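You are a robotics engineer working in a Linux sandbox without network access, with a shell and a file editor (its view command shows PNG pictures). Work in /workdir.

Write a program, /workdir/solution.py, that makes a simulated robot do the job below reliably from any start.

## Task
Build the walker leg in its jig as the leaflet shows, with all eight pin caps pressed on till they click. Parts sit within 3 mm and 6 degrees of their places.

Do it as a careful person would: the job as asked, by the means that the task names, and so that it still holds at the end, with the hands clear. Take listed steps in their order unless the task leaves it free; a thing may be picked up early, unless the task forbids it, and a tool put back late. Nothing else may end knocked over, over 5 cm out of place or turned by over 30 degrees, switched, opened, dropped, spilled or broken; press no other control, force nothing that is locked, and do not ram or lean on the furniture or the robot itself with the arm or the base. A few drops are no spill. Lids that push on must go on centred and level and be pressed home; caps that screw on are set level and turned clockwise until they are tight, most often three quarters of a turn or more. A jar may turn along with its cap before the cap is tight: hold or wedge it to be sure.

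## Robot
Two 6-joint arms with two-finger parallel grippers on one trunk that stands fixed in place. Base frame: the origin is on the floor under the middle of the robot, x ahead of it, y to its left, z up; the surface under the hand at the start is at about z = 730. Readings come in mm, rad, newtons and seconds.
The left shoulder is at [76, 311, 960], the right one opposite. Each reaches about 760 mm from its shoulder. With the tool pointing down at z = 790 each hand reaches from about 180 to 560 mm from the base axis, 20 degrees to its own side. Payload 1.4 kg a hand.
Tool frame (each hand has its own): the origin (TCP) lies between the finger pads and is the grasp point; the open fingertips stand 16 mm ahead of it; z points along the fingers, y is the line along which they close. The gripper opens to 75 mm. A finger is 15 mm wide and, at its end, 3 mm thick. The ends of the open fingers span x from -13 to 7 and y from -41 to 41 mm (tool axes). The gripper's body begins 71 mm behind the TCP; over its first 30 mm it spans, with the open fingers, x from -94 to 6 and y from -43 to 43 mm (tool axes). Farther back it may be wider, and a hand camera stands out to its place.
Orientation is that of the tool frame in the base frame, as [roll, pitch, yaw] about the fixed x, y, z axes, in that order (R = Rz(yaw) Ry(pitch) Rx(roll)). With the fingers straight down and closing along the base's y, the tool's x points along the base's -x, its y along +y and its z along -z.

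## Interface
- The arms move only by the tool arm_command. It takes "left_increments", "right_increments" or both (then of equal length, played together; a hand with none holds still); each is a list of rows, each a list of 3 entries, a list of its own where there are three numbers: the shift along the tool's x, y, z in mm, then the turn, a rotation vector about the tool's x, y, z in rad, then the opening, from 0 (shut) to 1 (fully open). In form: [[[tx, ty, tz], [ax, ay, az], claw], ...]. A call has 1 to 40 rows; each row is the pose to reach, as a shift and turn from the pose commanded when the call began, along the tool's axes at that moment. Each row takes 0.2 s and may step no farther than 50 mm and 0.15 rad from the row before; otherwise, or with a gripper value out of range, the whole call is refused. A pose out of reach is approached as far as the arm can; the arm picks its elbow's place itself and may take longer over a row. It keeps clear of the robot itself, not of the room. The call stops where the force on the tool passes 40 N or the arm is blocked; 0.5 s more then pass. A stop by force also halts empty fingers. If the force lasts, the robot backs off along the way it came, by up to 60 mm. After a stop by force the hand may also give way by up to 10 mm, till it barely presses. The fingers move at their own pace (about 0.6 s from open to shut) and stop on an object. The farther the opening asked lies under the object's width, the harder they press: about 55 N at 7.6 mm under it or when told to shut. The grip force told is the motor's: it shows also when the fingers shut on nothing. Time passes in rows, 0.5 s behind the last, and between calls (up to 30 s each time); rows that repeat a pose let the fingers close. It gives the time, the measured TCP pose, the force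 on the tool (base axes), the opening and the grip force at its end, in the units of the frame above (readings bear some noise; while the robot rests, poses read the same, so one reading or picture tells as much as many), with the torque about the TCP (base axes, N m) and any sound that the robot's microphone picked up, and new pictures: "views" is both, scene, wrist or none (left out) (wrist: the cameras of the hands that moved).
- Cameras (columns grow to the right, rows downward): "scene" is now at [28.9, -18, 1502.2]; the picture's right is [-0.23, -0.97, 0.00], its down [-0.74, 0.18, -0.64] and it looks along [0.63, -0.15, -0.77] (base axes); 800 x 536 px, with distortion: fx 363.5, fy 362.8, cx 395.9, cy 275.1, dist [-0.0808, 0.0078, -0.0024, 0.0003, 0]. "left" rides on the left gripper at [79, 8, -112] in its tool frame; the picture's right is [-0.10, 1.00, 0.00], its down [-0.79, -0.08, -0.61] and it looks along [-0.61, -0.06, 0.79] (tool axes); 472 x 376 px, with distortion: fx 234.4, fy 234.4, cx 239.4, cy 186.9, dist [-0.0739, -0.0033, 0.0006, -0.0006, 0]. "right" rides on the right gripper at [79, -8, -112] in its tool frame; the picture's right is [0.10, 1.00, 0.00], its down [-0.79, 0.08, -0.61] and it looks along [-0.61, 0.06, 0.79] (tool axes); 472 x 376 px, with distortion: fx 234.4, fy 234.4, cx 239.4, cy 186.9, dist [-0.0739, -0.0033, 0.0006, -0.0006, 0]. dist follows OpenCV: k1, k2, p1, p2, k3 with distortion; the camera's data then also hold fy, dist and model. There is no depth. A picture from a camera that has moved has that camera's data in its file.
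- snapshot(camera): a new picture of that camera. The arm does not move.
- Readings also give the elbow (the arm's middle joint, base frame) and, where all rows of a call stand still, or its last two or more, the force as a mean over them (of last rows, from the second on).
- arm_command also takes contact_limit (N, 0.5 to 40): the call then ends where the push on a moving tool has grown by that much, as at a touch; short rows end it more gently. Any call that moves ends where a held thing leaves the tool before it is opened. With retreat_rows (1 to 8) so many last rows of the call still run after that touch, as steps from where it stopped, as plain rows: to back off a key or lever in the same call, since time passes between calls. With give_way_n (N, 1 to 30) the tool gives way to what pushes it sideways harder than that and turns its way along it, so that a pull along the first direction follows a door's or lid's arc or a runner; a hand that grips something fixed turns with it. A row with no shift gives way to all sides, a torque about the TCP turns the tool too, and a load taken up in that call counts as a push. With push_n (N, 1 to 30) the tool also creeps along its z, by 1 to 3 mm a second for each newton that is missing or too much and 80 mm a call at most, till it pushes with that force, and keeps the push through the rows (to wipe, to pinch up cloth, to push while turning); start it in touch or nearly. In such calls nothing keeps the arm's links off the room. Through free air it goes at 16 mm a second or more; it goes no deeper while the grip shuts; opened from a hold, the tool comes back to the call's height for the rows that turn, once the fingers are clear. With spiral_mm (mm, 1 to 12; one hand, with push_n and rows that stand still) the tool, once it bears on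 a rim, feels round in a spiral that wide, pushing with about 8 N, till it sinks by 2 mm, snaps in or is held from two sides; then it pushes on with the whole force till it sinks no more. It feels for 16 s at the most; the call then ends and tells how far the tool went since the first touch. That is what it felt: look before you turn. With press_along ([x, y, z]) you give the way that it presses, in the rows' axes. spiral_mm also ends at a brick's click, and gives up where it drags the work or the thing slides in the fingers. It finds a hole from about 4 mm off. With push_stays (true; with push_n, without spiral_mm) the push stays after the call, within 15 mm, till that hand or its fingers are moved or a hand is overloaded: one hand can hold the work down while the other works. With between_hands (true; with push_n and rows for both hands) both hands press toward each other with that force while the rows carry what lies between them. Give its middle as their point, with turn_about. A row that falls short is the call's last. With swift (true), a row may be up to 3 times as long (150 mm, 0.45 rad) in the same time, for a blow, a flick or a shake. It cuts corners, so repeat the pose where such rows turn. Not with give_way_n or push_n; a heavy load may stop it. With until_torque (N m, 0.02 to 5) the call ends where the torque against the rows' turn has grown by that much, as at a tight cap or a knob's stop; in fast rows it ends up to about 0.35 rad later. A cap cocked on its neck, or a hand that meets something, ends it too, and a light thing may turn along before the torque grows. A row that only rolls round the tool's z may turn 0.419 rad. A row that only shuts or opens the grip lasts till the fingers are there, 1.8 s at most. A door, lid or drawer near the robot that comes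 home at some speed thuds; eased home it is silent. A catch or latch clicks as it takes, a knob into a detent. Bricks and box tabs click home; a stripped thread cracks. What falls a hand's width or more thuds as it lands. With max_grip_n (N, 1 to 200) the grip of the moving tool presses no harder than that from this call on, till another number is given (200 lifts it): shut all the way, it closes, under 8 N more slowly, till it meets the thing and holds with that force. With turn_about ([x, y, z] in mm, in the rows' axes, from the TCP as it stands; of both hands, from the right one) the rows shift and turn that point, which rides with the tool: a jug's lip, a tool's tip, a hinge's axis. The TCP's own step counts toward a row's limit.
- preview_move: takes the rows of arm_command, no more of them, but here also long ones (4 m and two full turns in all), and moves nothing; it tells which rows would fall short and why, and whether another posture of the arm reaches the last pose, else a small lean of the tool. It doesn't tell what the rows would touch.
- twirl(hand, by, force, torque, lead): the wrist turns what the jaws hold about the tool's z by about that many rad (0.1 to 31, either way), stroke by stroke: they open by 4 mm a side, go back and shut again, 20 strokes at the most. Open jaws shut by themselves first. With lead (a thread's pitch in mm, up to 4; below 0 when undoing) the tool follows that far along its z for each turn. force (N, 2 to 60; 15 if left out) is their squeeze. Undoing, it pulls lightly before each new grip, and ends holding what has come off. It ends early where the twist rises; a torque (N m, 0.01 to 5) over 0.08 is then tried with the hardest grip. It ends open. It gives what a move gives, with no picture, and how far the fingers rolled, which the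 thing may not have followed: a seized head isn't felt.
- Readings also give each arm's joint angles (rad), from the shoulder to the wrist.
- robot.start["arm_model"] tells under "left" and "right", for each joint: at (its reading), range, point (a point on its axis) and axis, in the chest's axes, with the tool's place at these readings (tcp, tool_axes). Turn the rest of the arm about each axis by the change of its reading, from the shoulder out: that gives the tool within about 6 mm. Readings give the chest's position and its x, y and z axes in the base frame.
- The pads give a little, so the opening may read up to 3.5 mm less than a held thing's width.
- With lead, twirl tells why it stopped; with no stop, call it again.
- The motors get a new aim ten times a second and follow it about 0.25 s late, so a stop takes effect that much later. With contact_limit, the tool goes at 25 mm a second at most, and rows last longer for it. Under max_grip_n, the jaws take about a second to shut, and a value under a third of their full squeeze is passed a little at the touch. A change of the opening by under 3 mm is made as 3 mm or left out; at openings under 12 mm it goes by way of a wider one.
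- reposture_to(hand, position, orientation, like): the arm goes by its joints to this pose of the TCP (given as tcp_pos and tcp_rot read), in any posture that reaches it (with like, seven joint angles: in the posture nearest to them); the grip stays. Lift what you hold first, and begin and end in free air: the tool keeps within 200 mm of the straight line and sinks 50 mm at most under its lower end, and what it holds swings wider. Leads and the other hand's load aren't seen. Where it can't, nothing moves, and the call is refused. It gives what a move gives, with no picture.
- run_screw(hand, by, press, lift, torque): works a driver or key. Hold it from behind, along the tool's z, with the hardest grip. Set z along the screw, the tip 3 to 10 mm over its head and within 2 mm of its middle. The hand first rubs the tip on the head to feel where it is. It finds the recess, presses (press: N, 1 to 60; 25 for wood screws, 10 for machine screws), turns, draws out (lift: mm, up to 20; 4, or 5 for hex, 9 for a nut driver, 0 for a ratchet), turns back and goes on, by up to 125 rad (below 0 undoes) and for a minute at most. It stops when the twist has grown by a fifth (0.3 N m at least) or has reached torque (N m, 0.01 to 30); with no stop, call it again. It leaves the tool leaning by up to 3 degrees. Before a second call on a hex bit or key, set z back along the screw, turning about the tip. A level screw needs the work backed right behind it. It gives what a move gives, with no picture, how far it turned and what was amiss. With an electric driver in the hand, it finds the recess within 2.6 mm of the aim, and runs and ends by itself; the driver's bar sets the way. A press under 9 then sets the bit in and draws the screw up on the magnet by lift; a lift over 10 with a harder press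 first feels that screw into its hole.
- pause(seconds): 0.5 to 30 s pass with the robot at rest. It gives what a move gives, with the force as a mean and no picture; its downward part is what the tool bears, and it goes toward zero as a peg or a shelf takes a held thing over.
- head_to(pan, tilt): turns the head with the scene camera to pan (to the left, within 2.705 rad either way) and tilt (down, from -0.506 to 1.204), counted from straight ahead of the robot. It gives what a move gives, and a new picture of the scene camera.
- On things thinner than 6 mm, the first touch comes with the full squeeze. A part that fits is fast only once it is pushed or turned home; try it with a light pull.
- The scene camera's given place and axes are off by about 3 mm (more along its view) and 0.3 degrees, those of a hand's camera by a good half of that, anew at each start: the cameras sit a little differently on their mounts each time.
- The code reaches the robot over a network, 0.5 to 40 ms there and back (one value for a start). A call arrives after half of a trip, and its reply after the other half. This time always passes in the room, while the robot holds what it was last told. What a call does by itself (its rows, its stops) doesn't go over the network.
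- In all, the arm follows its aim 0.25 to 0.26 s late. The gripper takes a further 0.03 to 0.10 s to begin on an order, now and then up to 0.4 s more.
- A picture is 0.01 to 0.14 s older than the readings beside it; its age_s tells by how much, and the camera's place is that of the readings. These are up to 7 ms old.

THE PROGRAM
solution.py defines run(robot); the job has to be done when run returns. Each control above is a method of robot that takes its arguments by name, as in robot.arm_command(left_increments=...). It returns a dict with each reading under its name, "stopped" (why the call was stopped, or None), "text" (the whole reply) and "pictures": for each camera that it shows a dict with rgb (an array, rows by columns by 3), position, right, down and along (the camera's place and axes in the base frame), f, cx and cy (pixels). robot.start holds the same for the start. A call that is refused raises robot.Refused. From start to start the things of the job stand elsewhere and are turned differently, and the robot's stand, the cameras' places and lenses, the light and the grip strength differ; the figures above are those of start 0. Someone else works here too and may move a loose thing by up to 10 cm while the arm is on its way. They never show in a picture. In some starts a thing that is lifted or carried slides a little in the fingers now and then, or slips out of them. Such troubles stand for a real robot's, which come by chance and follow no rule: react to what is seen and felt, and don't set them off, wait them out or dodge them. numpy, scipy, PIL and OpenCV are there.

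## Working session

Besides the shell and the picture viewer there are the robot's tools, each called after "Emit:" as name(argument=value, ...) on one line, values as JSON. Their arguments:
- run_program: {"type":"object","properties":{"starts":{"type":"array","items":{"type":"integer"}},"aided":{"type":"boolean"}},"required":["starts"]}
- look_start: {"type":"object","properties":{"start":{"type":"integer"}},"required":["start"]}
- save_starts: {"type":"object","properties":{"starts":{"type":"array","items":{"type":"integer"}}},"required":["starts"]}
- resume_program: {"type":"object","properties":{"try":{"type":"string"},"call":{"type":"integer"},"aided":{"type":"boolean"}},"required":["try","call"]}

Start 0 reads:
t: 0.0
left_tcp_pos: [253.9, 469.4, 1018.3]
left_tcp_rot: [3.117, -0.003, -3.14]
left_contact_force: [0.6, 0.3, 0.0]
left_moment: [0.01, 0.0, -0.01]
left_gripper_width: 75.1
left_grasp_force: 0.0
left_joint angles: [-0.606, 0.075, 0.0, 1.595, 1.461, 1.593, -0.604]
left_elbow: [93.0, 323.0, 1223.1]
right_tcp_pos: [268.2, -458.2, 960.9]
right_tcp_rot: [-3.122, -0.002, 3.135]
right_contact_force: [-0.2, 0.6, 0.3]
right_moment: [0.01, 0.01, -0.02]
right_gripper_width: 75.1
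right_grasp_force: 0.1
right_joint angles: [-0.552, 0.094, 0.0, 1.803, 1.236, 1.588, -0.545]
right_elbow: [98.0, -323.0, 1223.0]
chest position: [0.0, -0.3, 960.1]
chest axes: [[1.0, 0.0, 0.0], [0.0, 1.0, 0.0], [0.0, 0.0, 1.0]]
head pan, tilt: [-0.236, 0.871]
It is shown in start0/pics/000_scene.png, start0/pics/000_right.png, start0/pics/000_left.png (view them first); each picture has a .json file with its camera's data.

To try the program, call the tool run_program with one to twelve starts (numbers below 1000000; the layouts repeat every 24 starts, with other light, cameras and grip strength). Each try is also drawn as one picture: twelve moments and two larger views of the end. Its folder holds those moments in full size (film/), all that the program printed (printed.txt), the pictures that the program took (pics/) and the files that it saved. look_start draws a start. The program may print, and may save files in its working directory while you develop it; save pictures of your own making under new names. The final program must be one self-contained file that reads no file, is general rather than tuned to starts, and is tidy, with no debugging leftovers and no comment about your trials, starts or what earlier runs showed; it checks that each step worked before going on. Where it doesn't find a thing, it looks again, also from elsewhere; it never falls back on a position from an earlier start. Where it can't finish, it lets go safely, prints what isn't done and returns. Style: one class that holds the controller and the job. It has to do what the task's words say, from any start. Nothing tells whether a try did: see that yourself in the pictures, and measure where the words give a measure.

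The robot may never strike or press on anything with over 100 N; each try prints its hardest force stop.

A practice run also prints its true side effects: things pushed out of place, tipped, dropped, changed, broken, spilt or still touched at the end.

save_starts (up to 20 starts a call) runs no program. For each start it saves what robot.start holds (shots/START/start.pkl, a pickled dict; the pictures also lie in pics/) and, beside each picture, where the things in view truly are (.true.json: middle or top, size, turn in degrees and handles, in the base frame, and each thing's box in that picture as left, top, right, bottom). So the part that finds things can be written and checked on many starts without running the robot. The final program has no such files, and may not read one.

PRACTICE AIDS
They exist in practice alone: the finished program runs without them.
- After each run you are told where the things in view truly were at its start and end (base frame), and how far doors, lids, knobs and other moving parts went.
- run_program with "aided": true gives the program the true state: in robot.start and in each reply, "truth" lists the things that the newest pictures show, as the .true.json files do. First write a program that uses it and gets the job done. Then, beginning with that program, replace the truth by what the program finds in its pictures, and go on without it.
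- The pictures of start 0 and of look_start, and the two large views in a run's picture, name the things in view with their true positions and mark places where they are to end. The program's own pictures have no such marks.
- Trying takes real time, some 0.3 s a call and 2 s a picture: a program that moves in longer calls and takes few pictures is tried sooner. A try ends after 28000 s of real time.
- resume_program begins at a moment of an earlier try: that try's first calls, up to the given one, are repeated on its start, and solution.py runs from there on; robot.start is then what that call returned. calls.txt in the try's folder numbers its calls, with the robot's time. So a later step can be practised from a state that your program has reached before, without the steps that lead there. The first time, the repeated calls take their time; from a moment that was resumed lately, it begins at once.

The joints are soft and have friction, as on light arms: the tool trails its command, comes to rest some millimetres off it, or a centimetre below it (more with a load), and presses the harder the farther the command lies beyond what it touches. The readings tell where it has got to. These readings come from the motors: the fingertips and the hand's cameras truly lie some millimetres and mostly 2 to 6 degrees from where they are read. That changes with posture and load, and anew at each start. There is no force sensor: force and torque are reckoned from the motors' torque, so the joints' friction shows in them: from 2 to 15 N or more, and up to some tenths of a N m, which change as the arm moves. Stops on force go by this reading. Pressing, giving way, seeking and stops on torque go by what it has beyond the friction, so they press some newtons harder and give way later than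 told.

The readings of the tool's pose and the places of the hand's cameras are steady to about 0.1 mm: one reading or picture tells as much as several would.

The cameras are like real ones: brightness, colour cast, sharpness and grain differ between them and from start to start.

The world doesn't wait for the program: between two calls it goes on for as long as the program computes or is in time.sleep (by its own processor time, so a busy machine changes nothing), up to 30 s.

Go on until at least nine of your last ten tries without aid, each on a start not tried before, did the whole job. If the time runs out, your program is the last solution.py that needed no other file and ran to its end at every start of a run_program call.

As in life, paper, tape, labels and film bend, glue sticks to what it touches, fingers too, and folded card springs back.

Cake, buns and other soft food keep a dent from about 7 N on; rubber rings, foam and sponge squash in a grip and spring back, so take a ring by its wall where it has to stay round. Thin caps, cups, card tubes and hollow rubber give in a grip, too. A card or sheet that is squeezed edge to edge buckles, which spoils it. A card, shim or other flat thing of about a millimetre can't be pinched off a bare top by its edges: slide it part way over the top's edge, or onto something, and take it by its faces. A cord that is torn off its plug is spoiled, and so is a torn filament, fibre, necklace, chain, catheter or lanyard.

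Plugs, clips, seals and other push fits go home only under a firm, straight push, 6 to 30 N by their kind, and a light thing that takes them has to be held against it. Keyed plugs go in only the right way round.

```bash
cd /workdir; ls -laR . | head -50; cat start0/pics/*.json; nproc; free -g; python3 -c "import cv2, scipy, numpy; print(cv2.__version__, scipy.__version__, numpy.__version__)"; python3 --version
```

```text
.:
total 16
drwxr-xr-x  4 agent agent 4096 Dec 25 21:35 .
drwxr-xr-x 22 root  root  4096 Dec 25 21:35 ..
drwxr-xr-x  2 agent agent 4096 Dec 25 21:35 pics
drwxr-xr-x  3 agent agent 4096 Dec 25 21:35 start0

./pics:
total 8
drwxr-xr-x 2 agent agent 4096 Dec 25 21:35 .
drwxr-xr-x 4 agent agent 4096 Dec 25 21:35 ..

./start0:
total 12
drwxr-xr-x 3 agent agent 4096 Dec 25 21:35 .
drwxr-xr-x 4 agent agent 4096 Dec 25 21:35 ..
drwxr-xr-x 2 agent agent 4096 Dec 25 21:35 pics

./start0/pics:
total 1128
drwxr-xr-x 2 agent agent   4096 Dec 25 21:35 .
drwxr-xr-x 3 agent agent   4096 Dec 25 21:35 ..
-rw-r--r-- 1 agent agent    275 Jan  1  1970 000_left.json
-rw-r--r-- 1 agent agent 257622 Jan  1  1970 000_left.png
-rw-r--r-- 1 agent agent    276 Jan  1  1970 000_right.json
-rw-r--r-- 1 agent agent 242807 Jan  1  1970 000_right.png
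-rw-r--r-- 1 agent agent    275 Jan  1  1970 000_scene.json
-rw-r--r-- 1 agent agent 628411 Jan  1  1970 000_scene.png
{"position": [175.2, 474.1, 1131.8], "right": [0.096, 0.9951, 0.0233], "down": [0.7902, -0.0904, 0.6062], "along": [0.6053, -0.0398, -0.795], "f": 234.4, "cx": 239.4, "cy": 186.9, "fy": 234.4, "dist": [-0.0739, -0.0033, 0.0006, -0.0006, 0], "model": "radial", "age_s": 0.038}{"position": [189.7, -463.0, 1072.8], "right": [-0.0907, 0.9956, -0.02], "down": [0.7894, 0.0841, 0.6081], "along": [0.6072, 0.0393, -0.7936], "f": 234.4, "cx": 239.4, "cy": 186.9, "fy": 234.4, "dist": [-0.0739, -0.0033, 0.0006, -0.0006, 0], "model": "radial", "age_s": 0.027}{"position": [28.9, -18.0, 1502.2], "right": [-0.2338, -0.9723, 0.0], "down": [-0.7441, 0.1789, -0.6436], "along": [0.6258, -0.1505, -0.7653], "f": 363.5, "cx": 395.9, "cy": 275.1, "fy": 362.8, "dist": [-0.0808, 0.0078, -0.0024, 0.0003, 0], "model": "radial", "age_s": 0.034}2
               total        used        free      shared  buff/cache   available
Mem:               3           0           3           0           0           3
Swap:              0           0           0
4.12.0 1.16.1 2.3.5
Python 3.13.15
```

View /workdir/start0/pics/000_scene.png

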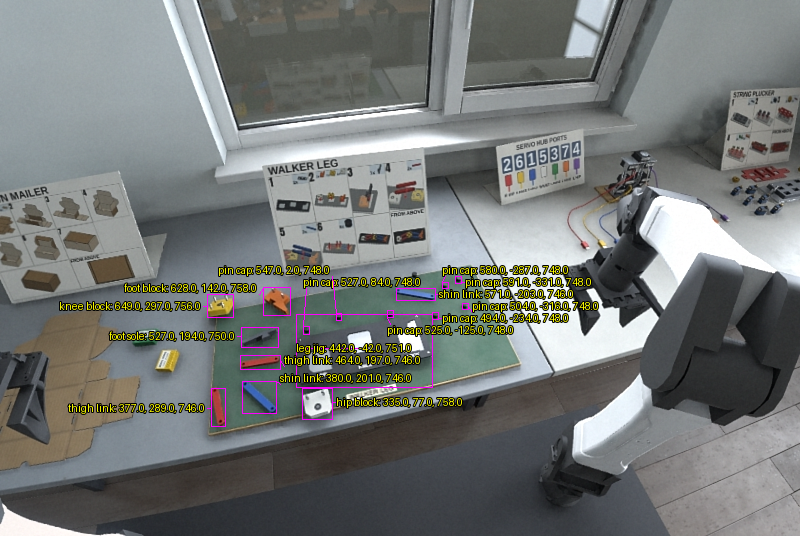

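View /workdir/start0/pics/000_right.png

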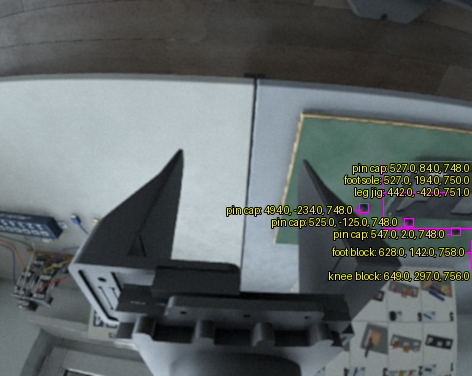

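View /workdir/start0/pics/000_left.png

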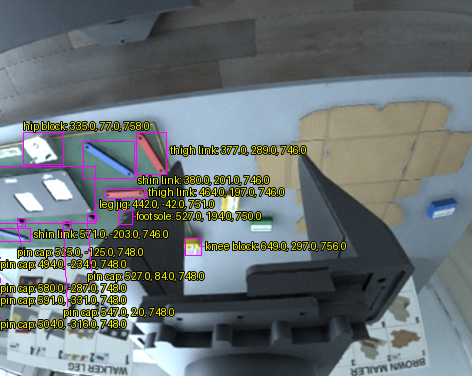

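Emit:
save_starts(starts=[0,1,2,3,4,5,6,7,8,9,10,11,12,13,14,15,16,17,18,19])

```text
shots/0: start.pkl, pics/000_scene.true.json, pics/000_right.true.json, pics/000_left.true.json
shots/1: start.pkl, pics/000_scene.true.json, pics/000_right.true.json, pics/000_left.true.json
shots/2: start.pkl, pics/000_scene.true.json, pics/000_right.true.json, pics/000_left.true.json
shots/3: start.pkl, pics/000_scene.true.json, pics/000_right.true.json, pics/000_left.true.json
shots/4: start.pkl, pics/000_scene.true.json, pics/000_right.true.json, pics/000_left.true.json
shots/5: start.pkl, pics/000_scene.true.json, pics/000_right.true.json, pics/000_left.true.json
shots/6: start.pkl, pics/000_scene.true.json, pics/000_right.true.json, pics/000_left.true.json
shots/7: start.pkl, pics/000_scene.true.json, pics/000_right.true.json, pics/000_left.true.json
shots/8: start.pkl, pics/000_scene.true.json, pics/000_right.true.json, pics/000_left.true.json
shots/9: start.pkl, pics/000_scene.true.json, pics/000_right.true.json, pics/000_left.true.json
shots/10: start.pkl, pics/000_scene.true.json, pics/000_right.true.json, pics/000_left.true.json
shots/11: start.pkl, pics/000_scene.true.json, pics/000_right.true.json, pics/000_left.true.json
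shots/12: start.pkl, pics/000_scene.true.json, pics/000_right.true.json, pics/000_left.true.json
shots/13: start.pkl, pics/000_scene.true.json, pics/000_right.true.json, pics/000_left.true.json
shots/14: start.pkl, pics/000_scene.true.json, pics/000_right.true.json, pics/000_left.true.json
shots/15: start.pkl, pics/000_scene.true.json, pics/000_right.true.json, pics/000_left.true.json
shots/16: start.pkl, pics/000_scene.true.json, pics/000_right.true.json, pics/000_left.true.json
shots/17: start.pkl, pics/000_scene.true.json, pics/000_right.true.json, pics/000_left.true.json
shots/18: start.pkl, pics/000_scene.true.json, pics/000_right.true.json, pics/000_left.true.json
shots/19: start.pkl, pics/000_scene.true.json, pics/000_right.true.json, pics/000_left.true.json
```

```bash
cd /workdir; ls -R shots | head -40; cat shots/0/pics/*scene*.true.json | python3 -m json.tool | head -300
```

```text
shots:
0
1
10
11
12
13
14
15
16
17
18
19
2
3
4
5
6
7
8
9

shots/0:
pics
start.pkl

shots/0/pics:
000_left.json
000_left.png
000_left.true.json
000_right.json
000_right.png
000_right.true.json
000_scene.json
000_scene.png
000_scene.true.json

shots/1:
pics
start.pkl
{
    "time_s": 0.0,
    "things": [
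        {
            "name": "leg jig",
            "centre": [
                442.0,
                -42.0,
                751.0
            ],
            "size": [
                300.0,
                118.0,
                18.0
            ],
            "yaw": -90.0,
            "tilt": 0,
            "foot_top_z": [
                742.0,
                760.0
            ],
            "box": [
                296,
                314,
                432,
                387
            ]
        },
        {
            "name": "hip block",
            "centre": [
                335.0,
                77.0,
                758.0
            ],
            "size": [
                49.0,
                54.0,
                32.0
            ],
            "yaw": 4.0,
            "tilt": 0,
            "foot_top_z": [
                742.0,
                774.0
            ],
            "box": [
                302,
                388,
                332,
                419
            ]
        },
        {
            "name": "knee block",
            "centre": [
                649.0,
                297.0,
                756.0
            ],
            "size": [
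                52.0,
                54.0,
                32.0
            ],
            "yaw": 85.0,
            "tilt": 24,
            "foot_top_z": [
                729.0,
                782.0
            ],
            "box": [
                207,
                294,
                233,
                317
            ]
        },
        {
            "name": "foot block",
            "centre": [
                628.0,
                142.0,
                758.0
            ],
            "size": [
                40.0,
                79.0,
                32.0
            ],
            "yaw": 134.0,
            "tilt": 0,
            "foot_top_z": [
                742.0,
                774.0
            ],
            "box": [
                263,
                287,
                290,
                315
            ]
        },
        {
            "name": "foot sole",
            "centre": [
                527.0,
                194.0,
                750.0
            ],
            "size": [
                18.0,
                84.0,
                16.0
            ],
            "yaw": 15.0,
            "tilt": 0,
            "foot_top_z": [
                742.0,
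                758.0
            ],
            "box": [
                241,
                327,
                278,
                347
            ]
        },
        {
            "name": "thigh link",
            "centre": [
                377.0,
                289.0,
                746.0
            ],
            "size": [
                89.0,
                14.0,
                8.0
            ],
            "yaw": -168.0,
            "tilt": 0,
            "foot_top_z": [
                742.0,
                750.0
            ],
            "box": [
                211,
                388,
                225,
                426
            ]
        },
        {
            "name": "thigh link",
            "centre": [
                464.0,
                197.0,
                746.0
            ],
            "size": [
                89.0,
                14.0,
                8.0
            ],
            "yaw": -92.0,
            "tilt": 0,
            "foot_top_z": [
                742.0,
                750.0
            ],
            "box": [
                240,
                355,
                280,
                369
            ]
        },
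        {
            "name": "shin link",
            "centre": [
                380.0,
                201.0,
                746.0
            ],
            "size": [
                104.0,
                14.0,
                8.0
            ],
            "yaw": -140.0,
            "tilt": 0,
            "foot_top_z": [
                742.0,
                750.0
            ],
            "box": [
                242,
                381,
                276,
                413
            ]
        },
        {
            "name": "shin link",
            "centre": [
                571.0,
                -203.0,
                746.0
            ],
            "size": [
                104.0,
                14.0,
                8.0
            ],
            "yaw": -116.0,
            "tilt": 0,
            "foot_top_z": [
                742.0,
                750.0
            ],
            "box": [
                396,
                288,
                435,
                300
            ]
        },
        {
            "name": "pin cap",
            "centre": [
                525.0,
                -125.0,
                748.0
            ],
            "size": [
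                14.0,
                14.0,
                12.0
            ],
            "yaw": 178.0,
            "tilt": 0,
            "foot_top_z": [
                742.0,
                754.0
            ],
            "box": [
                387,
                310,
                393,
                317
            ]
        },
        {
            "name": "pin cap",
            "centre": [
                494.0,
                -234.0,
                748.0
            ],
            "size": [
                14.0,
                14.0,
                12.0
            ],
            "yaw": -1.0,
            "tilt": 0,
            "foot_top_z": [
                742.0,
                754.0
            ],
            "box": [
                432,
                312,
                438,
                319
            ]
        },
        {
            "name": "pin cap",
            "centre": [
                527.0,
                84.0,
                748.0
            ],
            "size": [
                14.0,
                14.0,
                12.0
            ],
            "yaw": 103.0,
            "tilt": 0,
            "foot_top_z": [
                742.0,
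                754.0
            ],
            "box": [
                303,
                326,
                309,
```

Emit:
save_starts(starts=[20,21,22,23,24,25,26,27,28,29,30,31])

```text
shots/20: start.pkl, pics/000_scene.true.json, pics/000_right.true.json, pics/000_left.true.json
shots/21: start.pkl, pics/000_scene.true.json, pics/000_right.true.json, pics/000_left.true.json
shots/22: start.pkl, pics/000_scene.true.json, pics/000_right.true.json, pics/000_left.true.json
shots/23: start.pkl, pics/000_scene.true.json, pics/000_right.true.json, pics/000_left.true.json
shots/24: start.pkl, pics/000_scene.true.json, pics/000_right.true.json, pics/000_left.true.json
shots/25: start.pkl, pics/000_scene.true.json, pics/000_right.true.json, pics/000_left.true.json
shots/26: start.pkl, pics/000_scene.true.json, pics/000_right.true.json, pics/000_left.true.json
shots/27: start.pkl, pics/000_scene.true.json, pics/000_right.true.json, pics/000_left.true.json
shots/28: start.pkl, pics/000_scene.true.json, pics/000_right.true.json, pics/000_left.true.json
shots/29: start.pkl, pics/000_scene.true.json, pics/000_right.true.json, pics/000_left.true.json
shots/30: start.pkl, pics/000_scene.true.json, pics/000_right.true.json, pics/000_left.true.json
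shots/31: start.pkl, pics/000_scene.true.json, pics/000_right.true.json, pics/000_left.true.json
```

```bash
cd /workdir; cat > show_truth.py <<'E'
import json,sys
for s in sys.argv[1:]:
    d=json.load(open(f'shots/{s}/pics/000_scene.true.json'))
    print('start',s,[k for k in d if k!='things'])
    for t in d['things']:
        print('  ',t['name'],t['centre'],t['size'],t['yaw'],t['tilt'],t['foot_top_z'],{k:v for k,v in t.items() if k not in('name','centre','size','yaw','tilt','foot_top_z','box')})
E
python3 show_truth.py 0 1 2; python3 -c "
import pickle
d=pickle.load(open('shots/0/start.pkl','rb'))
for k,v in d.items():
    if k=='pictures':
        for c,p in v.items(): print(c,{a:(b if a!='rgb' else b.shape) for a,b in p.items()})
    else: print(repr(k),v)
"
```

```text
start 0 ['time_s']
   leg jig [442.0, -42.0, 751.0] [300.0, 118.0, 18.0] -90.0 0 [742.0, 760.0] {}
   hip block [335.0, 77.0, 758.0] [49.0, 54.0, 32.0] 4.0 0 [742.0, 774.0] {}
   knee block [649.0, 297.0, 756.0] [52.0, 54.0, 32.0] 85.0 24 [729.0, 782.0] {}
   foot block [628.0, 142.0, 758.0] [40.0, 79.0, 32.0] 134.0 0 [742.0, 774.0] {}
   foot sole [527.0, 194.0, 750.0] [18.0, 84.0, 16.0] 15.0 0 [742.0, 758.0] {}
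   thigh link [377.0, 289.0, 746.0] [89.0, 14.0, 8.0] -168.0 0 [742.0, 750.0] {}
   thigh link [464.0, 197.0, 746.0] [89.0, 14.0, 8.0] -92.0 0 [742.0, 750.0] {}
   shin link [380.0, 201.0, 746.0] [104.0, 14.0, 8.0] -140.0 0 [742.0, 750.0] {}
   shin link [571.0, -203.0, 746.0] [104.0, 14.0, 8.0] -116.0 0 [742.0, 750.0] {}
   pin cap [525.0, -125.0, 748.0] [14.0, 14.0, 12.0] 178.0 0 [742.0, 754.0] {}
   pin cap [494.0, -234.0, 748.0] [14.0, 14.0, 12.0] -1.0 0 [742.0, 754.0] {}
   pin cap [527.0, 84.0, 748.0] [14.0, 14.0, 12.0] 103.0 0 [742.0, 754.0] {}
   pin cap [580.0, -287.0, 748.0] [14.0, 14.0, 12.0] 31.0 0 [742.0, 754.0] {}
   pin cap [591.0, -331.0, 748.0] [14.0, 14.0, 12.0] 89.0 0 [742.0, 754.0] {}
   pin cap [547.0, 2.0, 748.0] [14.0, 14.0, 12.0] 53.0 0 [742.0, 754.0] {}
   pin cap [504.0, -316.0, 748.0] [14.0, 14.0, 12.0] 107.0 0 [742.0, 754.0] {}
start 1 ['time_s']
   leg jig [442.0, 8.0, 751.0] [300.0, 118.0, 18.0] -90.0 0 [742.0, 760.0] {}
   hip block [541.0, 208.0, 758.0] [49.0, 54.0, 32.0] -106.0 0 [742.0, 774.0] {}
   knee block [621.0, 272.0, 758.0] [52.0, 54.0, 32.0] -177.0 0 [742.0, 774.0] {}
   foot block [550.0, 351.0, 758.0] [40.0, 79.0, 32.0] 76.0 0 [742.0, 774.0] {}
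   foot sole [612.0, -8.0, 750.0] [18.0, 84.0, 16.0] -63.0 0 [742.0, 758.0] {}
   thigh link [344.0, 110.0, 746.0] [89.0, 14.0, 8.0] -71.0 0 [742.0, 750.0] {}
   thigh link [449.0, 351.0, 746.0] [89.0, 14.0, 8.0] 38.0 0 [742.0, 750.0] {}
   shin link [433.0, 253.0, 746.0] [104.0, 14.0, 8.0] -85.0 0 [742.0, 750.0] {}
   shin link [485.0, -337.0, 746.0] [104.0, 14.0, 8.0] 13.0 0 [742.0, 750.0] {}
   pin cap [576.0, 48.0, 748.0] [14.0, 14.0, 12.0] -121.0 0 [742.0, 754.0] {}
   pin cap [311.0, -230.0, 736.0] [14.0, 14.0, 12.0] -179.0 0 [730.0, 742.0] {}
   pin cap [547.0, -68.0, 748.0] [14.0, 14.0, 12.0] -34.0 0 [742.0, 754.0] {}
   pin cap [376.0, -300.0, 748.0] [14.0, 14.0, 12.0] -139.0 0 [742.0, 754.0] {}
   pin cap [356.0, -339.0, 748.0] [14.0, 14.0, 12.0] -46.0 0 [742.0, 754.0] {}
   pin cap [590.0, -162.0, 748.0] [14.0, 14.0, 12.0] -115.0 0 [742.0, 754.0] {}
   green project board [480.0, 10.0, 736.0] [700.0, 320.0, 12.0] -90.0 0 [730.0, 742.0] {}
start 2 ['time_s']
   leg jig [492.0, -42.0, 751.0] [300.0, 118.0, 18.0] -90.0 0 [742.0, 760.0] {}
   hip block [701.0, 57.0, 755.0] [49.0, 54.0, 32.0] 175.0 24 [729.0, 780.0] {}
   knee block [668.0, 288.0, 758.0] [52.0, 54.0, 32.0] 135.0 0 [742.0, 774.0] {}
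   foot block [359.0, 55.0, 754.0] [40.0, 79.0, 32.0] 180.0 33 [729.0, 778.0] {}
   foot sole [633.0, -182.0, 750.0] [18.0, 84.0, 16.0] 162.0 0 [742.0, 758.0] {}
   thigh link [541.0, 191.0, 746.0] [89.0, 14.0, 8.0] 68.0 0 [742.0, 750.0] {}
   thigh link [423.0, 304.0, 746.0] [89.0, 14.0, 8.0] 177.0 0 [742.0, 750.0] {}
   shin link [431.0, 263.0, 746.0] [104.0, 14.0, 8.0] 10.0 0 [742.0, 750.0] {}
   shin link [693.0, -304.0, 745.0] [104.0, 14.0, 8.0] -143.0 15 [729.0, 761.0] {}
   pin cap [424.0, -319.0, 748.0] [14.0, 14.0, 12.0] -166.0 0 [742.0, 754.0] {}
   pin cap [545.0, -299.0, 748.0] [14.0, 14.0, 12.0] 69.0 0 [742.0, 754.0] {}
   pin cap [376.0, -73.0, 748.0] [14.0, 14.0, 12.0] -139.0 0 [742.0, 754.0] {}
   pin cap [374.0, -165.0, 748.0] [14.0, 14.0, 12.0] 53.0 0 [742.0, 754.0] {}
   pin cap [377.0, -408.0, 736.0] [14.0, 14.0, 12.0] 112.0 0 [730.0, 742.0] {}
   pin cap [575.0, -363.0, 748.0] [14.0, 14.0, 12.0] 142.0 0 [742.0, 754.0] {}
   pin cap [466.0, -274.0, 748.0] [14.0, 14.0, 12.0] 58.0 0 [742.0, 754.0] {}
'stopped' None
'text' t: 0.0
left_tcp_pos: [253.9, 469.4, 1018.3]
left_tcp_rot: [3.117, -0.003, -3.14]
left_contact_force: [0.6, 0.3, 0.0]
left_moment: [0.01, 0.0, -0.01]
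left_gripper_width: 75.1
left_grasp_force: 0.0
left_joint angles: [-0.606, 0.075, 0.0, 1.595, 1.461, 1.593, -0.604]
left_elbow: [93.0, 323.0, 1223.1]
right_tcp_pos: [268.2, -458.2, 960.9]
right_tcp_rot: [-3.122, -0.002, 3.135]
right_contact_force: [-0.2, 0.6, 0.3]
right_moment: [0.01, 0.01, -0.02]
right_gripper_width: 75.1
right_grasp_force: 0.1
right_joint angles: [-0.552, 0.094, 0.0, 1.803, 1.236, 1.588, -0.545]
right_elbow: [98.0, -323.0, 1223.0]
chest position: [0.0, -0.3, 960.1]
chest axes: [[1.0, 0.0, 0.0], [0.0, 1.0, 0.0], [0.0, 0.0, 1.0]]
head pan, tilt: [-0.236, 0.871]
't' 0.0
'left_tcp_pos' [253.9, 469.4, 1018.3]
'left_tcp_rot' [3.117, -0.003, -3.14]
'left_contact_force' [0.6, 0.3, 0.0]
'left_moment' [0.01, 0.0, -0.01]
'left_gripper_width' 75.1
'left_grasp_force' 0.0
'left_joint angles' [-0.606, 0.075, 0.0, 1.595, 1.461, 1.593, -0.604]
'left_elbow' [93.0, 323.0, 1223.1]
'right_tcp_pos' [268.2, -458.2, 960.9]
'right_tcp_rot' [-3.122, -0.002, 3.135]
'right_contact_force' [-0.2, 0.6, 0.3]
'right_moment' [0.01, 0.01, -0.02]
'right_gripper_width' 75.1
'right_grasp_force' 0.1
'right_joint angles' [-0.552, 0.094, 0.0, 1.803, 1.236, 1.588, -0.545]
'right_elbow' [98.0, -323.0, 1223.0]
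'chest position' [0.0, -0.3, 960.1]
'chest axes' [[1.0, 0.0, 0.0], [0.0, 1.0, 0.0], [0.0, 0.0, 1.0]]
'head pan, tilt' [-0.236, 0.871]
scene {'position': array([  28.9,  -18. , 1502.2]), 'right': array([-0.2338, -0.9723,  0.    ]), 'down': array([-0.7441,  0.1789, -0.6436]), 'along': array([ 0.6258, -0.1505, -0.7653]), 'f': 363.5, 'cx': 395.9, 'cy': 275.1, 'fy': 362.8, 'dist': array([-0.0808,  0.0078, -0.0024,  0.0003,  0.    ]), 'model': 'radial', 'age_s': 0.034, 'rgb': (536, 800, 3)}
right {'position': array([ 189.7, -463. , 1072.8]), 'right': array([-0.0907,  0.9956, -0.02  ]), 'down': array([0.7894, 0.0841, 0.6081]), 'along': array([ 0.6072,  0.0393, -0.7936]), 'f': 234.4, 'cx': 239.4, 'cy': 186.9, 'fy': 234.4, 'dist': array([-0.0739, -0.0033,  0.0006, -0.0006,  0.    ]), 'model': 'radial', 'age_s': 0.027, 'rgb': (376, 472, 3)}
left {'position': array([ 175.2,  474.1, 1131.8]), 'right': array([0.096 , 0.9951, 0.0233]), 'down': array([ 0.7902, -0.0904,  0.6062]), 'along': array([ 0.6053, -0.0398, -0.795 ]), 'f': 234.4, 'cx': 239.4, 'cy': 186.9, 'fy': 234.4, 'dist': array([-0.0739, -0.0033,  0.0006, -0.0006,  0.    ]), 'model': 'radial', 'age_s': 0.038, 'rgb': (376, 472, 3)}
'arm_model' {'left': {'at': [-0.6065, 0.07505, 0.0, 1.59575, 1.46032, 1.59331, -0.60458], 'range': [[-2.58309, 3.01942], [-1.53589, 2.05949], [0.0, 0.0], [0.03491, 3.05433], [-1.53589, 1.53589], [0.03491, 3.10669], [-2.05949, 2.05949]], 'point': [[60.0, 300.0, -40.9], [76.4, 311.4, 0.0], [76.4, 311.4, 0.0], [92.7, 322.7, 263.3], [298.0, 465.0, 298.5], [331.0, 488.0, 224.9], [298.4, 466.3, 189.2]], 'axis': [[0.0, 0.0, -1.0], [-0.5699, 0.8217, 0.0], [0.0, 0.0, 0.0], [-0.5699, 0.8217, 0.0], [-0.5699, 0.8217, 0.0], [0.8216, 0.5699, 0.0104], [0.0043, -0.0244, 0.9997]], 'slides': [False, False, False, False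, False, False, False], 'tcp': [253.9, 469.4, 58.4], 'tool_axes': [[-1.0, -0.0021, 0.0043], [-0.002, 0.9997, 0.0244], [-0.0043, 0.0244, -0.9997]]}, 'right': {'at': [-0.55117, 0.09425, 0.0, 1.8031, 1.23604, 1.58895, -0.54507], 'range': [[-2.58309, 3.01942], [-1.53589, 2.05949], [0.0, 0.0], [0.03491, 3.05433], [-1.53589, 1.53589], [0.03491, 3.10669], [-2.05949, 2.05949]], 'point': [[60.0, -300.0, -40.9], [77.1, -310.5, 0.0], [77.1, -310.5, 0.0], [98.2, -323.5, 262.8], [312.3, -455.1, 241.0], [346.5, -476.1, 167.4], [312.7, -456.1, 131.7]], 'axis': [[0.0, 0.0, 1.0], [0.5237, 0.8519, 0.0], [0.0, 0.0, 0.0], [0.5237, 0.8519, 0.0], [0.5237, 0.8519, 0.0], [-0.8519, 0.5237, -0.0081], [-0.0026, -0.0197, -0.9998]], 'slides': [False, False, False, False, False, False, False], 'tcp': [268.4, -458.4, 0.9], 'tool_axes': [[-1.0, 0.0063, 0.0025], [0.0062, 0.9998, -0.0198], [-0.0026, -0.0197, -0.9998]]}}
```

```bash
cd /workdir; cat > mont.py <<'E'
import sys,cv2,numpy as np
# usage: mont.py out cols scale files...
out=sys.argv[1];cols=int(sys.argv[2]);sc=float(sys.argv[3]);fs=sys.argv[4:]
ims=[cv2.imread(f) for f in fs]
ims=[cv2.resize(i,None,fx=sc,fy=sc,interpolation=cv2.INTER_CUBIC if sc>1 else cv2.INTER_AREA) for i in ims]
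h=max(i.shape[0] for i in ims);w=max(i.shape[1] for i in ims)
rows=(len(ims)+cols-1)//cols
M=np.zeros((rows*h,cols*w,3),np.uint8)
for k,i in enumerate(ims):
    i=i.copy();cv2.putText(i,'/'.join(fs[k].split('/')[-3:]),(3,12),0,0.4,(0,255,255),1)
    M[k//cols*h:k//cols*h+i.shape[0],k%cols*w:k%cols*w+i.shape[1]]=i
cv2.imwrite(out,M)
E
cat > crop.py <<'E'
import sys,cv2
f,x0,y0,x1,y1,sc=sys.argv[1],*map(int,sys.argv[2:6]),float(sys.argv[6])
i=cv2.imread(f)[y0:y1,x0:x1]
cv2.imwrite(sys.argv[7] if len(sys.argv)>7 else '/tmp/c.png',cv2.resize(i,None,fx=sc,fy=sc,interpolation=cv2.INTER_CUBIC))
E
python3 crop.py shots/0/pics/000_scene.png 190 130 540 450 4 /tmp/c.png; python3 mont.py /tmp/m.png 2 1 shots/{1,2,3,4,5,6}/pics/000_scene.png
```

```text
(no output)
```

View /tmp/c.png

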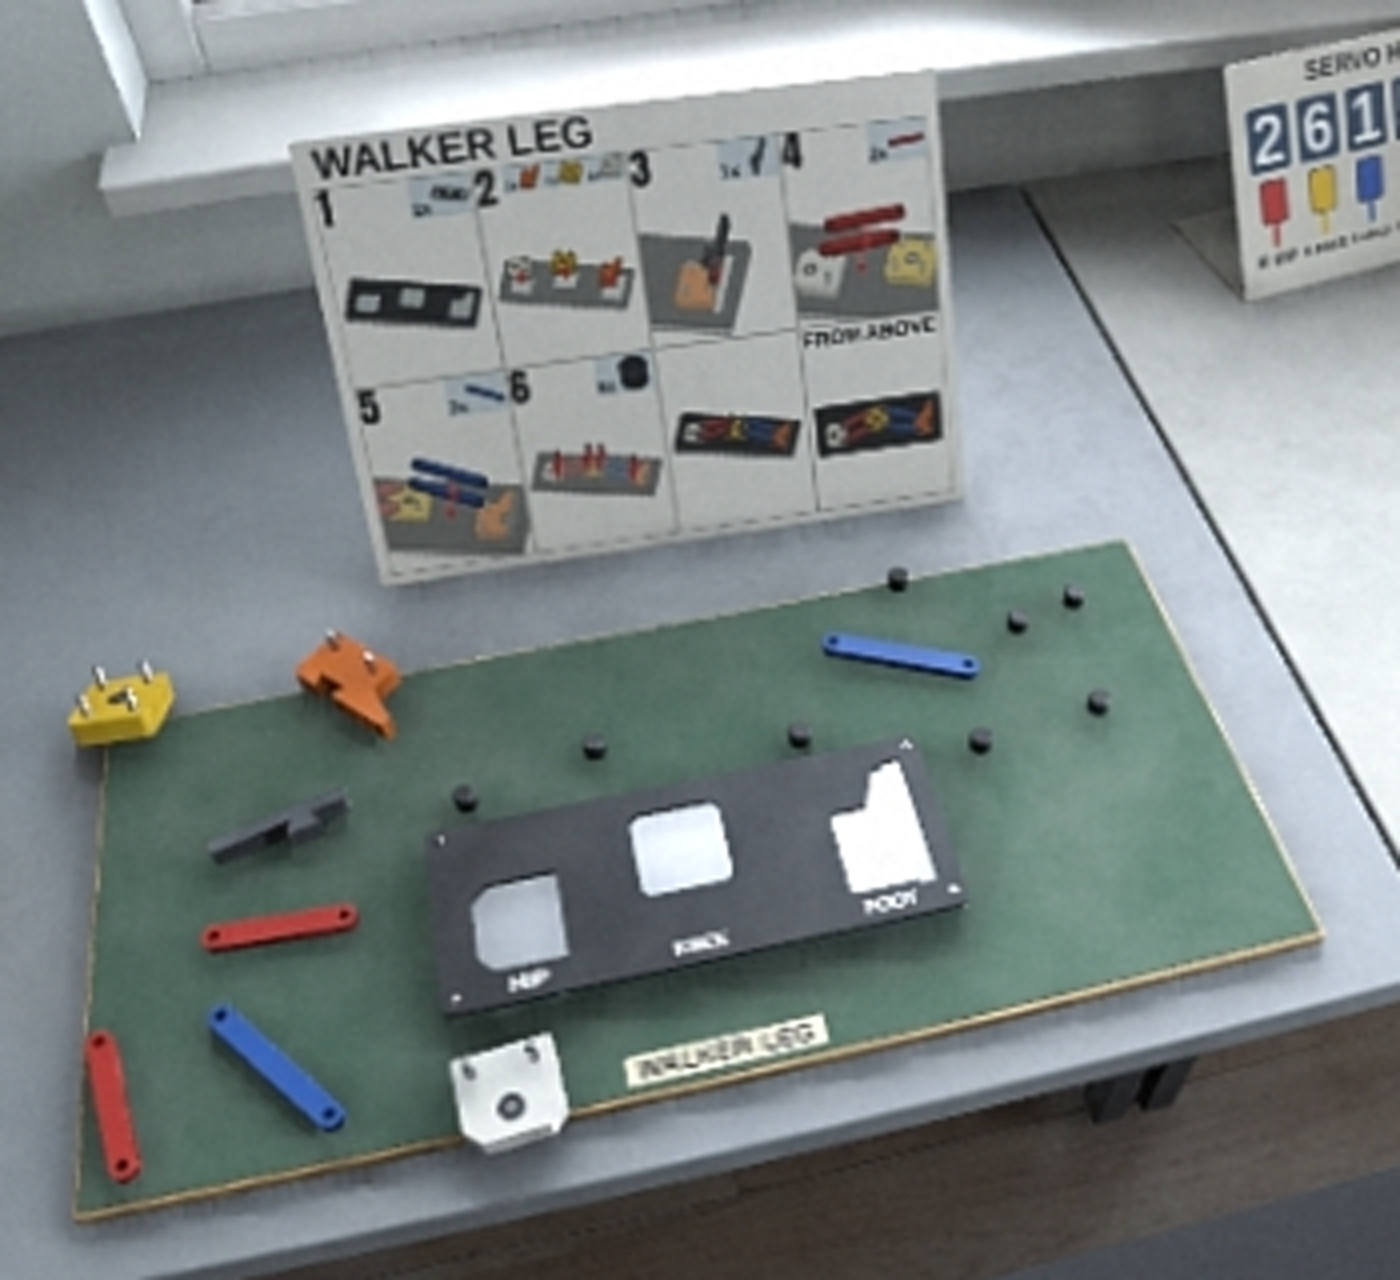

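View /tmp/m.png

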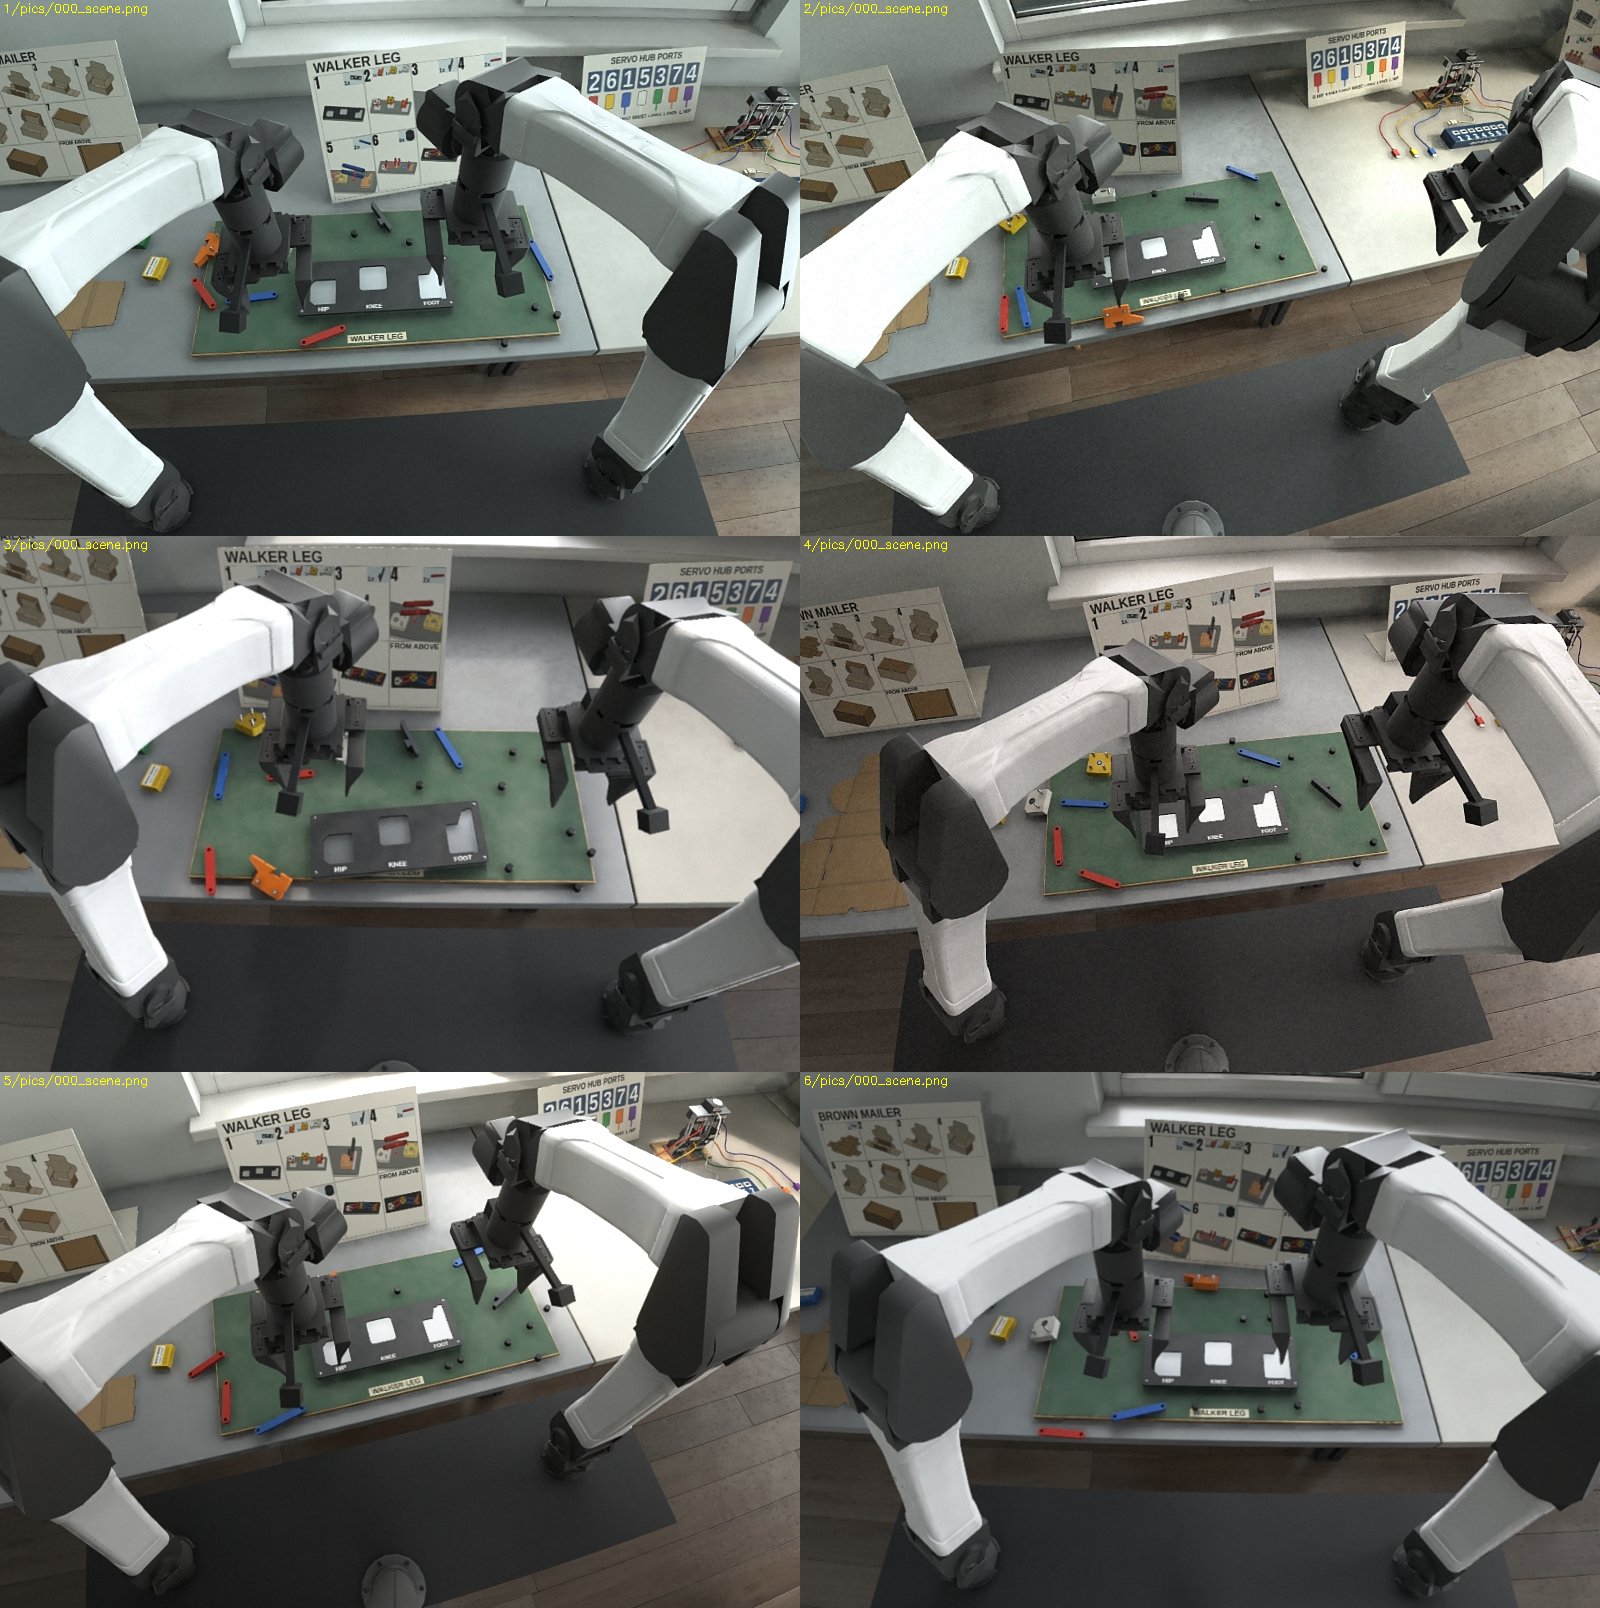

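```bash
cd /workdir; cat > tab.py <<'E'
import json,sys,collections
allp=collections.defaultdict(list)
for s in range(32):
    seen={}
    for c in ('scene','left','right'):
        d=json.load(open(f'shots/{s}/pics/000_{c}.true.json'))
        for t in d['things']:
            seen[(t['name'],tuple(t['centre']))]=t
    row=[]
    for (n,c),t in seen.items():
        allp[n].append((s,*c,t['yaw'],t['tilt']))
    j=[t for t in seen.values() if t['name']=='leg jig']
    b=[t for t in seen.values() if 'board' in t['name']]
    print(s,'jig',j[0]['centre'] if j else None,j[0]['yaw'] if j else None,'board',(b[0]['centre'],b[0]['yaw']) if b else None,'ncap',sum(t['name']=='pin cap' for t in seen.values()),'tilted:',[(t['name'],t['tilt'],t['centre'][:2]) for t in seen.values() if t['tilt']>2])
import numpy as np
for n,v in allp.items():
    v=np.array(v);print(n,len(v),v[:,1:4].min(0),v[:,1:4].max(0))
E
python3 tab.py
```

```text
0 jig [442.0, -42.0, 751.0] -90.0 board None ncap 7 tilted: [('knee block', 24, [649.0, 297.0])]
1 jig [442.0, 8.0, 751.0] -90.0 board ([480.0, 10.0, 736.0], -90.0) ncap 6 tilted: []
2 jig [492.0, -42.0, 751.0] -90.0 board None ncap 7 tilted: [('hip block', 24, [701.0, 57.0]), ('foot block', 33, [359.0, 55.0]), ('shin link', 15, [693.0, -304.0])]
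3 jig [342.0, 0.0, 751.0] -84.0 board None ncap 7 tilted: [('knee block', 21, [596.0, 293.0]), ('foot block', 21, [266.0, 220.0])]
4 jig [392.0, -92.0, 751.0] -90.0 board None ncap 7 tilted: [('hip block', 16, [479.0, 281.0])]
5 jig [392.0, -92.0, 751.0] -90.0 board None ncap 7 tilted: [('thigh link', 12, [426.0, 277.0])]
6 jig [442.0, -42.0, 751.0] -90.0 board None ncap 7 tilted: [('hip block', 19, [515.0, 326.0]), ('foot block', 24, [652.0, 0.0]), ('thigh link', 180, [291.0, 252.0])]
7 jig [392.0, -42.0, 751.0] -90.0 board None ncap 7 tilted: [('hip block', 15, [564.0, 325.0]), ('knee block', 18, [424.0, 320.0]), ('foot sole', 90, [255.0, -67.0]), ('shin link', 23, [256.0, 258.0])]
8 jig [342.0, 58.0, 751.0] -90.0 board None ncap 7 tilted: [('knee block', 15, [473.0, 429.0]), ('shin link', 180, [561.0, -136.0])]
9 jig [392.0, -92.0, 751.0] -90.0 board None ncap 7 tilted: [('knee block', 17, [602.0, 204.0]), ('foot sole', 90, [604.0, -230.0])]
10 jig [442.0, -92.0, 751.0] -90.0 board None ncap 7 tilted: [('shin link', 14, [466.0, 268.0])]
11 jig [442.0, -42.0, 751.0] -90.0 board None ncap 7 tilted: [('hip block', 16, [514.0, 327.0]), ('shin link', 28, [410.0, -400.0])]
12 jig [442.0, 8.0, 751.0] -90.0 board None ncap 7 tilted: [('shin link', 90, [303.0, 319.0])]
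13 jig [442.0, 8.0, 751.0] -90.0 board None ncap 7 tilted: [('hip block', 17, [615.0, 383.0])]
14 jig [349.0, -21.0, 751.0] 89.0 board None ncap 7 tilted: [('thigh link', 19, [548.0, 325.0])]
15 jig [331.0, -13.0, 751.0] 91.0 board None ncap 7 tilted: [('hip block', 18, [328.0, 319.0])]
16 jig [392.0, 8.0, 751.0] -90.0 board None ncap 7 tilted: [('knee block', 13, [537.0, 382.0]), ('shin link', 16, [349.0, 361.0])]
17 jig [442.0, 58.0, 751.0] -90.0 board None ncap 7 tilted: [('hip block', 19, [619.0, 428.0]), ('thigh link', 21, [314.0, 42.0])]
18 jig [442.0, -42.0, 751.0] -90.0 board None ncap 7 tilted: [('hip block', 18, [474.0, 320.0])]
19 jig [442.0, -42.0, 751.0] -90.0 board None ncap 7 tilted: [('foot block', 28, [653.0, 14.0]), ('shin link', 29, [315.0, -177.0])]
20 jig [492.0, -42.0, 751.0] -90.0 board None ncap 7 tilted: [('foot block', 25, [713.0, 274.0]), ('shin link', 90, [353.0, 110.0])]
21 jig [442.0, 8.0, 751.0] -90.0 board None ncap 7 tilted: [('shin link', 90, [308.0, 262.0]), ('shin link', 31, [648.0, -76.0])]
22 jig [256.0, -134.0, 751.0] 93.0 board None ncap 7 tilted: [('hip block', 16, [500.0, 227.0]), ('pin cap', 86, [576.0, -206.0])]
23 jig [392.0, 8.0, 751.0] -90.0 board None ncap 7 tilted: [('knee block', 20, [599.0, 343.0]), ('thigh link', 29, [594.0, 4.0])]
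24 jig [442.0, -42.0, 751.0] -90.0 board None ncap 7 tilted: [('knee block', 24, [649.0, 297.0])]
25 jig [442.0, 8.0, 751.0] -90.0 board None ncap 7 tilted: []
26 jig [492.0, -42.0, 751.0] -90.0 board None ncap 7 tilted: [('hip block', 24, [701.0, 57.0]), ('foot block', 33, [359.0, 55.0]), ('shin link', 15, [693.0, -304.0])]
27 jig [342.0, 0.0, 751.0] -84.0 board None ncap 7 tilted: [('knee block', 21, [596.0, 293.0]), ('foot block', 21, [266.0, 220.0])]
28 jig [392.0, -92.0, 751.0] -90.0 board None ncap 7 tilted: [('hip block', 16, [480.0, 281.0])]
29 jig [392.0, -92.0, 751.0] -90.0 board None ncap 7 tilted: [('thigh link', 12, [426.0, 277.0])]
30 jig [442.0, -42.0, 751.0] -90.0 board None ncap 7 tilted: [('hip block', 19, [515.0, 326.0]), ('foot block', 24, [652.0, 0.0]), ('thigh link', 180, [291.0, 252.0])]
31 jig [392.0, -42.0, 751.0] -90.0 board None ncap 7 tilted: [('hip block', 15, [564.0, 325.0]), ('knee block', 18, [424.0, 320.0]), ('foot sole', 90, [255.0, -67.0]), ('shin link', 23, [256.0, 258.0])]
leg jig 32 [ 256. -134.  751.] [492.  58. 751.]
hip block 32 [ 328. -136.  752.] [701. 428. 758.]
knee block 32 [424. -45. 753.] [668. 429. 758.]
foot block 32 [ 266. -100.  752.] [713. 401. 758.]
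foot sole 32 [ 228. -372.  738.] [638. 194. 750.]
thigh link 64 [ 257. -123.  734.] [594. 398. 746.]
shin link 64 [ 223. -465.  734.] [693. 361. 746.]
pin cap 223 [ 224. -510.  736.] [674. 162. 748.]
green project board 1 [480.  10. 736.] [480.  10. 736.]
```

Emit:
look_start(start=2)

```text
t: 0.0
left_tcp_pos: [266.2, 70.8, 1014.3]
left_tcp_rot: [-3.142, 0.008, -3.138]
left_contact_force: [0.0, -0.1, -0.4]
left_moment: [0.0, 0.0, -0.01]
left_gripper_width: 74.9
left_grasp_force: 0.1
left_joint angles: [0.744, 0.264, 0.0, 1.388, 1.484, 1.578, 0.747]
left_elbow: [124.9, 239.9, 1215.1]
right_tcp_pos: [236.3, -492.3, 1016.2]
right_tcp_rot: [-3.126, 0.007, 3.138]
right_contact_force: [0.7, 0.4, 0.7]
right_moment: [0.0, -0.02, 0.01]
right_gripper_width: 74.9
right_grasp_force: 0.0
right_joint angles: [-0.714, 0.07, 0.0, 1.607, 1.447, 1.578, -0.71]
right_elbow: [89.0, -325.1, 1223.1]
chest position: [0.0, 0.2, 960.0]
chest axes: [[1.0, 0.0004, 0.0], [-0.0004, 1.0, 0.0], [0.0, 0.0, 1.0]]
head pan, tilt: [-0.234, 1.056]
pictures: runs/003_start2/pics/000_scene.png, runs/003_start2/pics/000_right.png, runs/003_start2/pics/000_left.png
```

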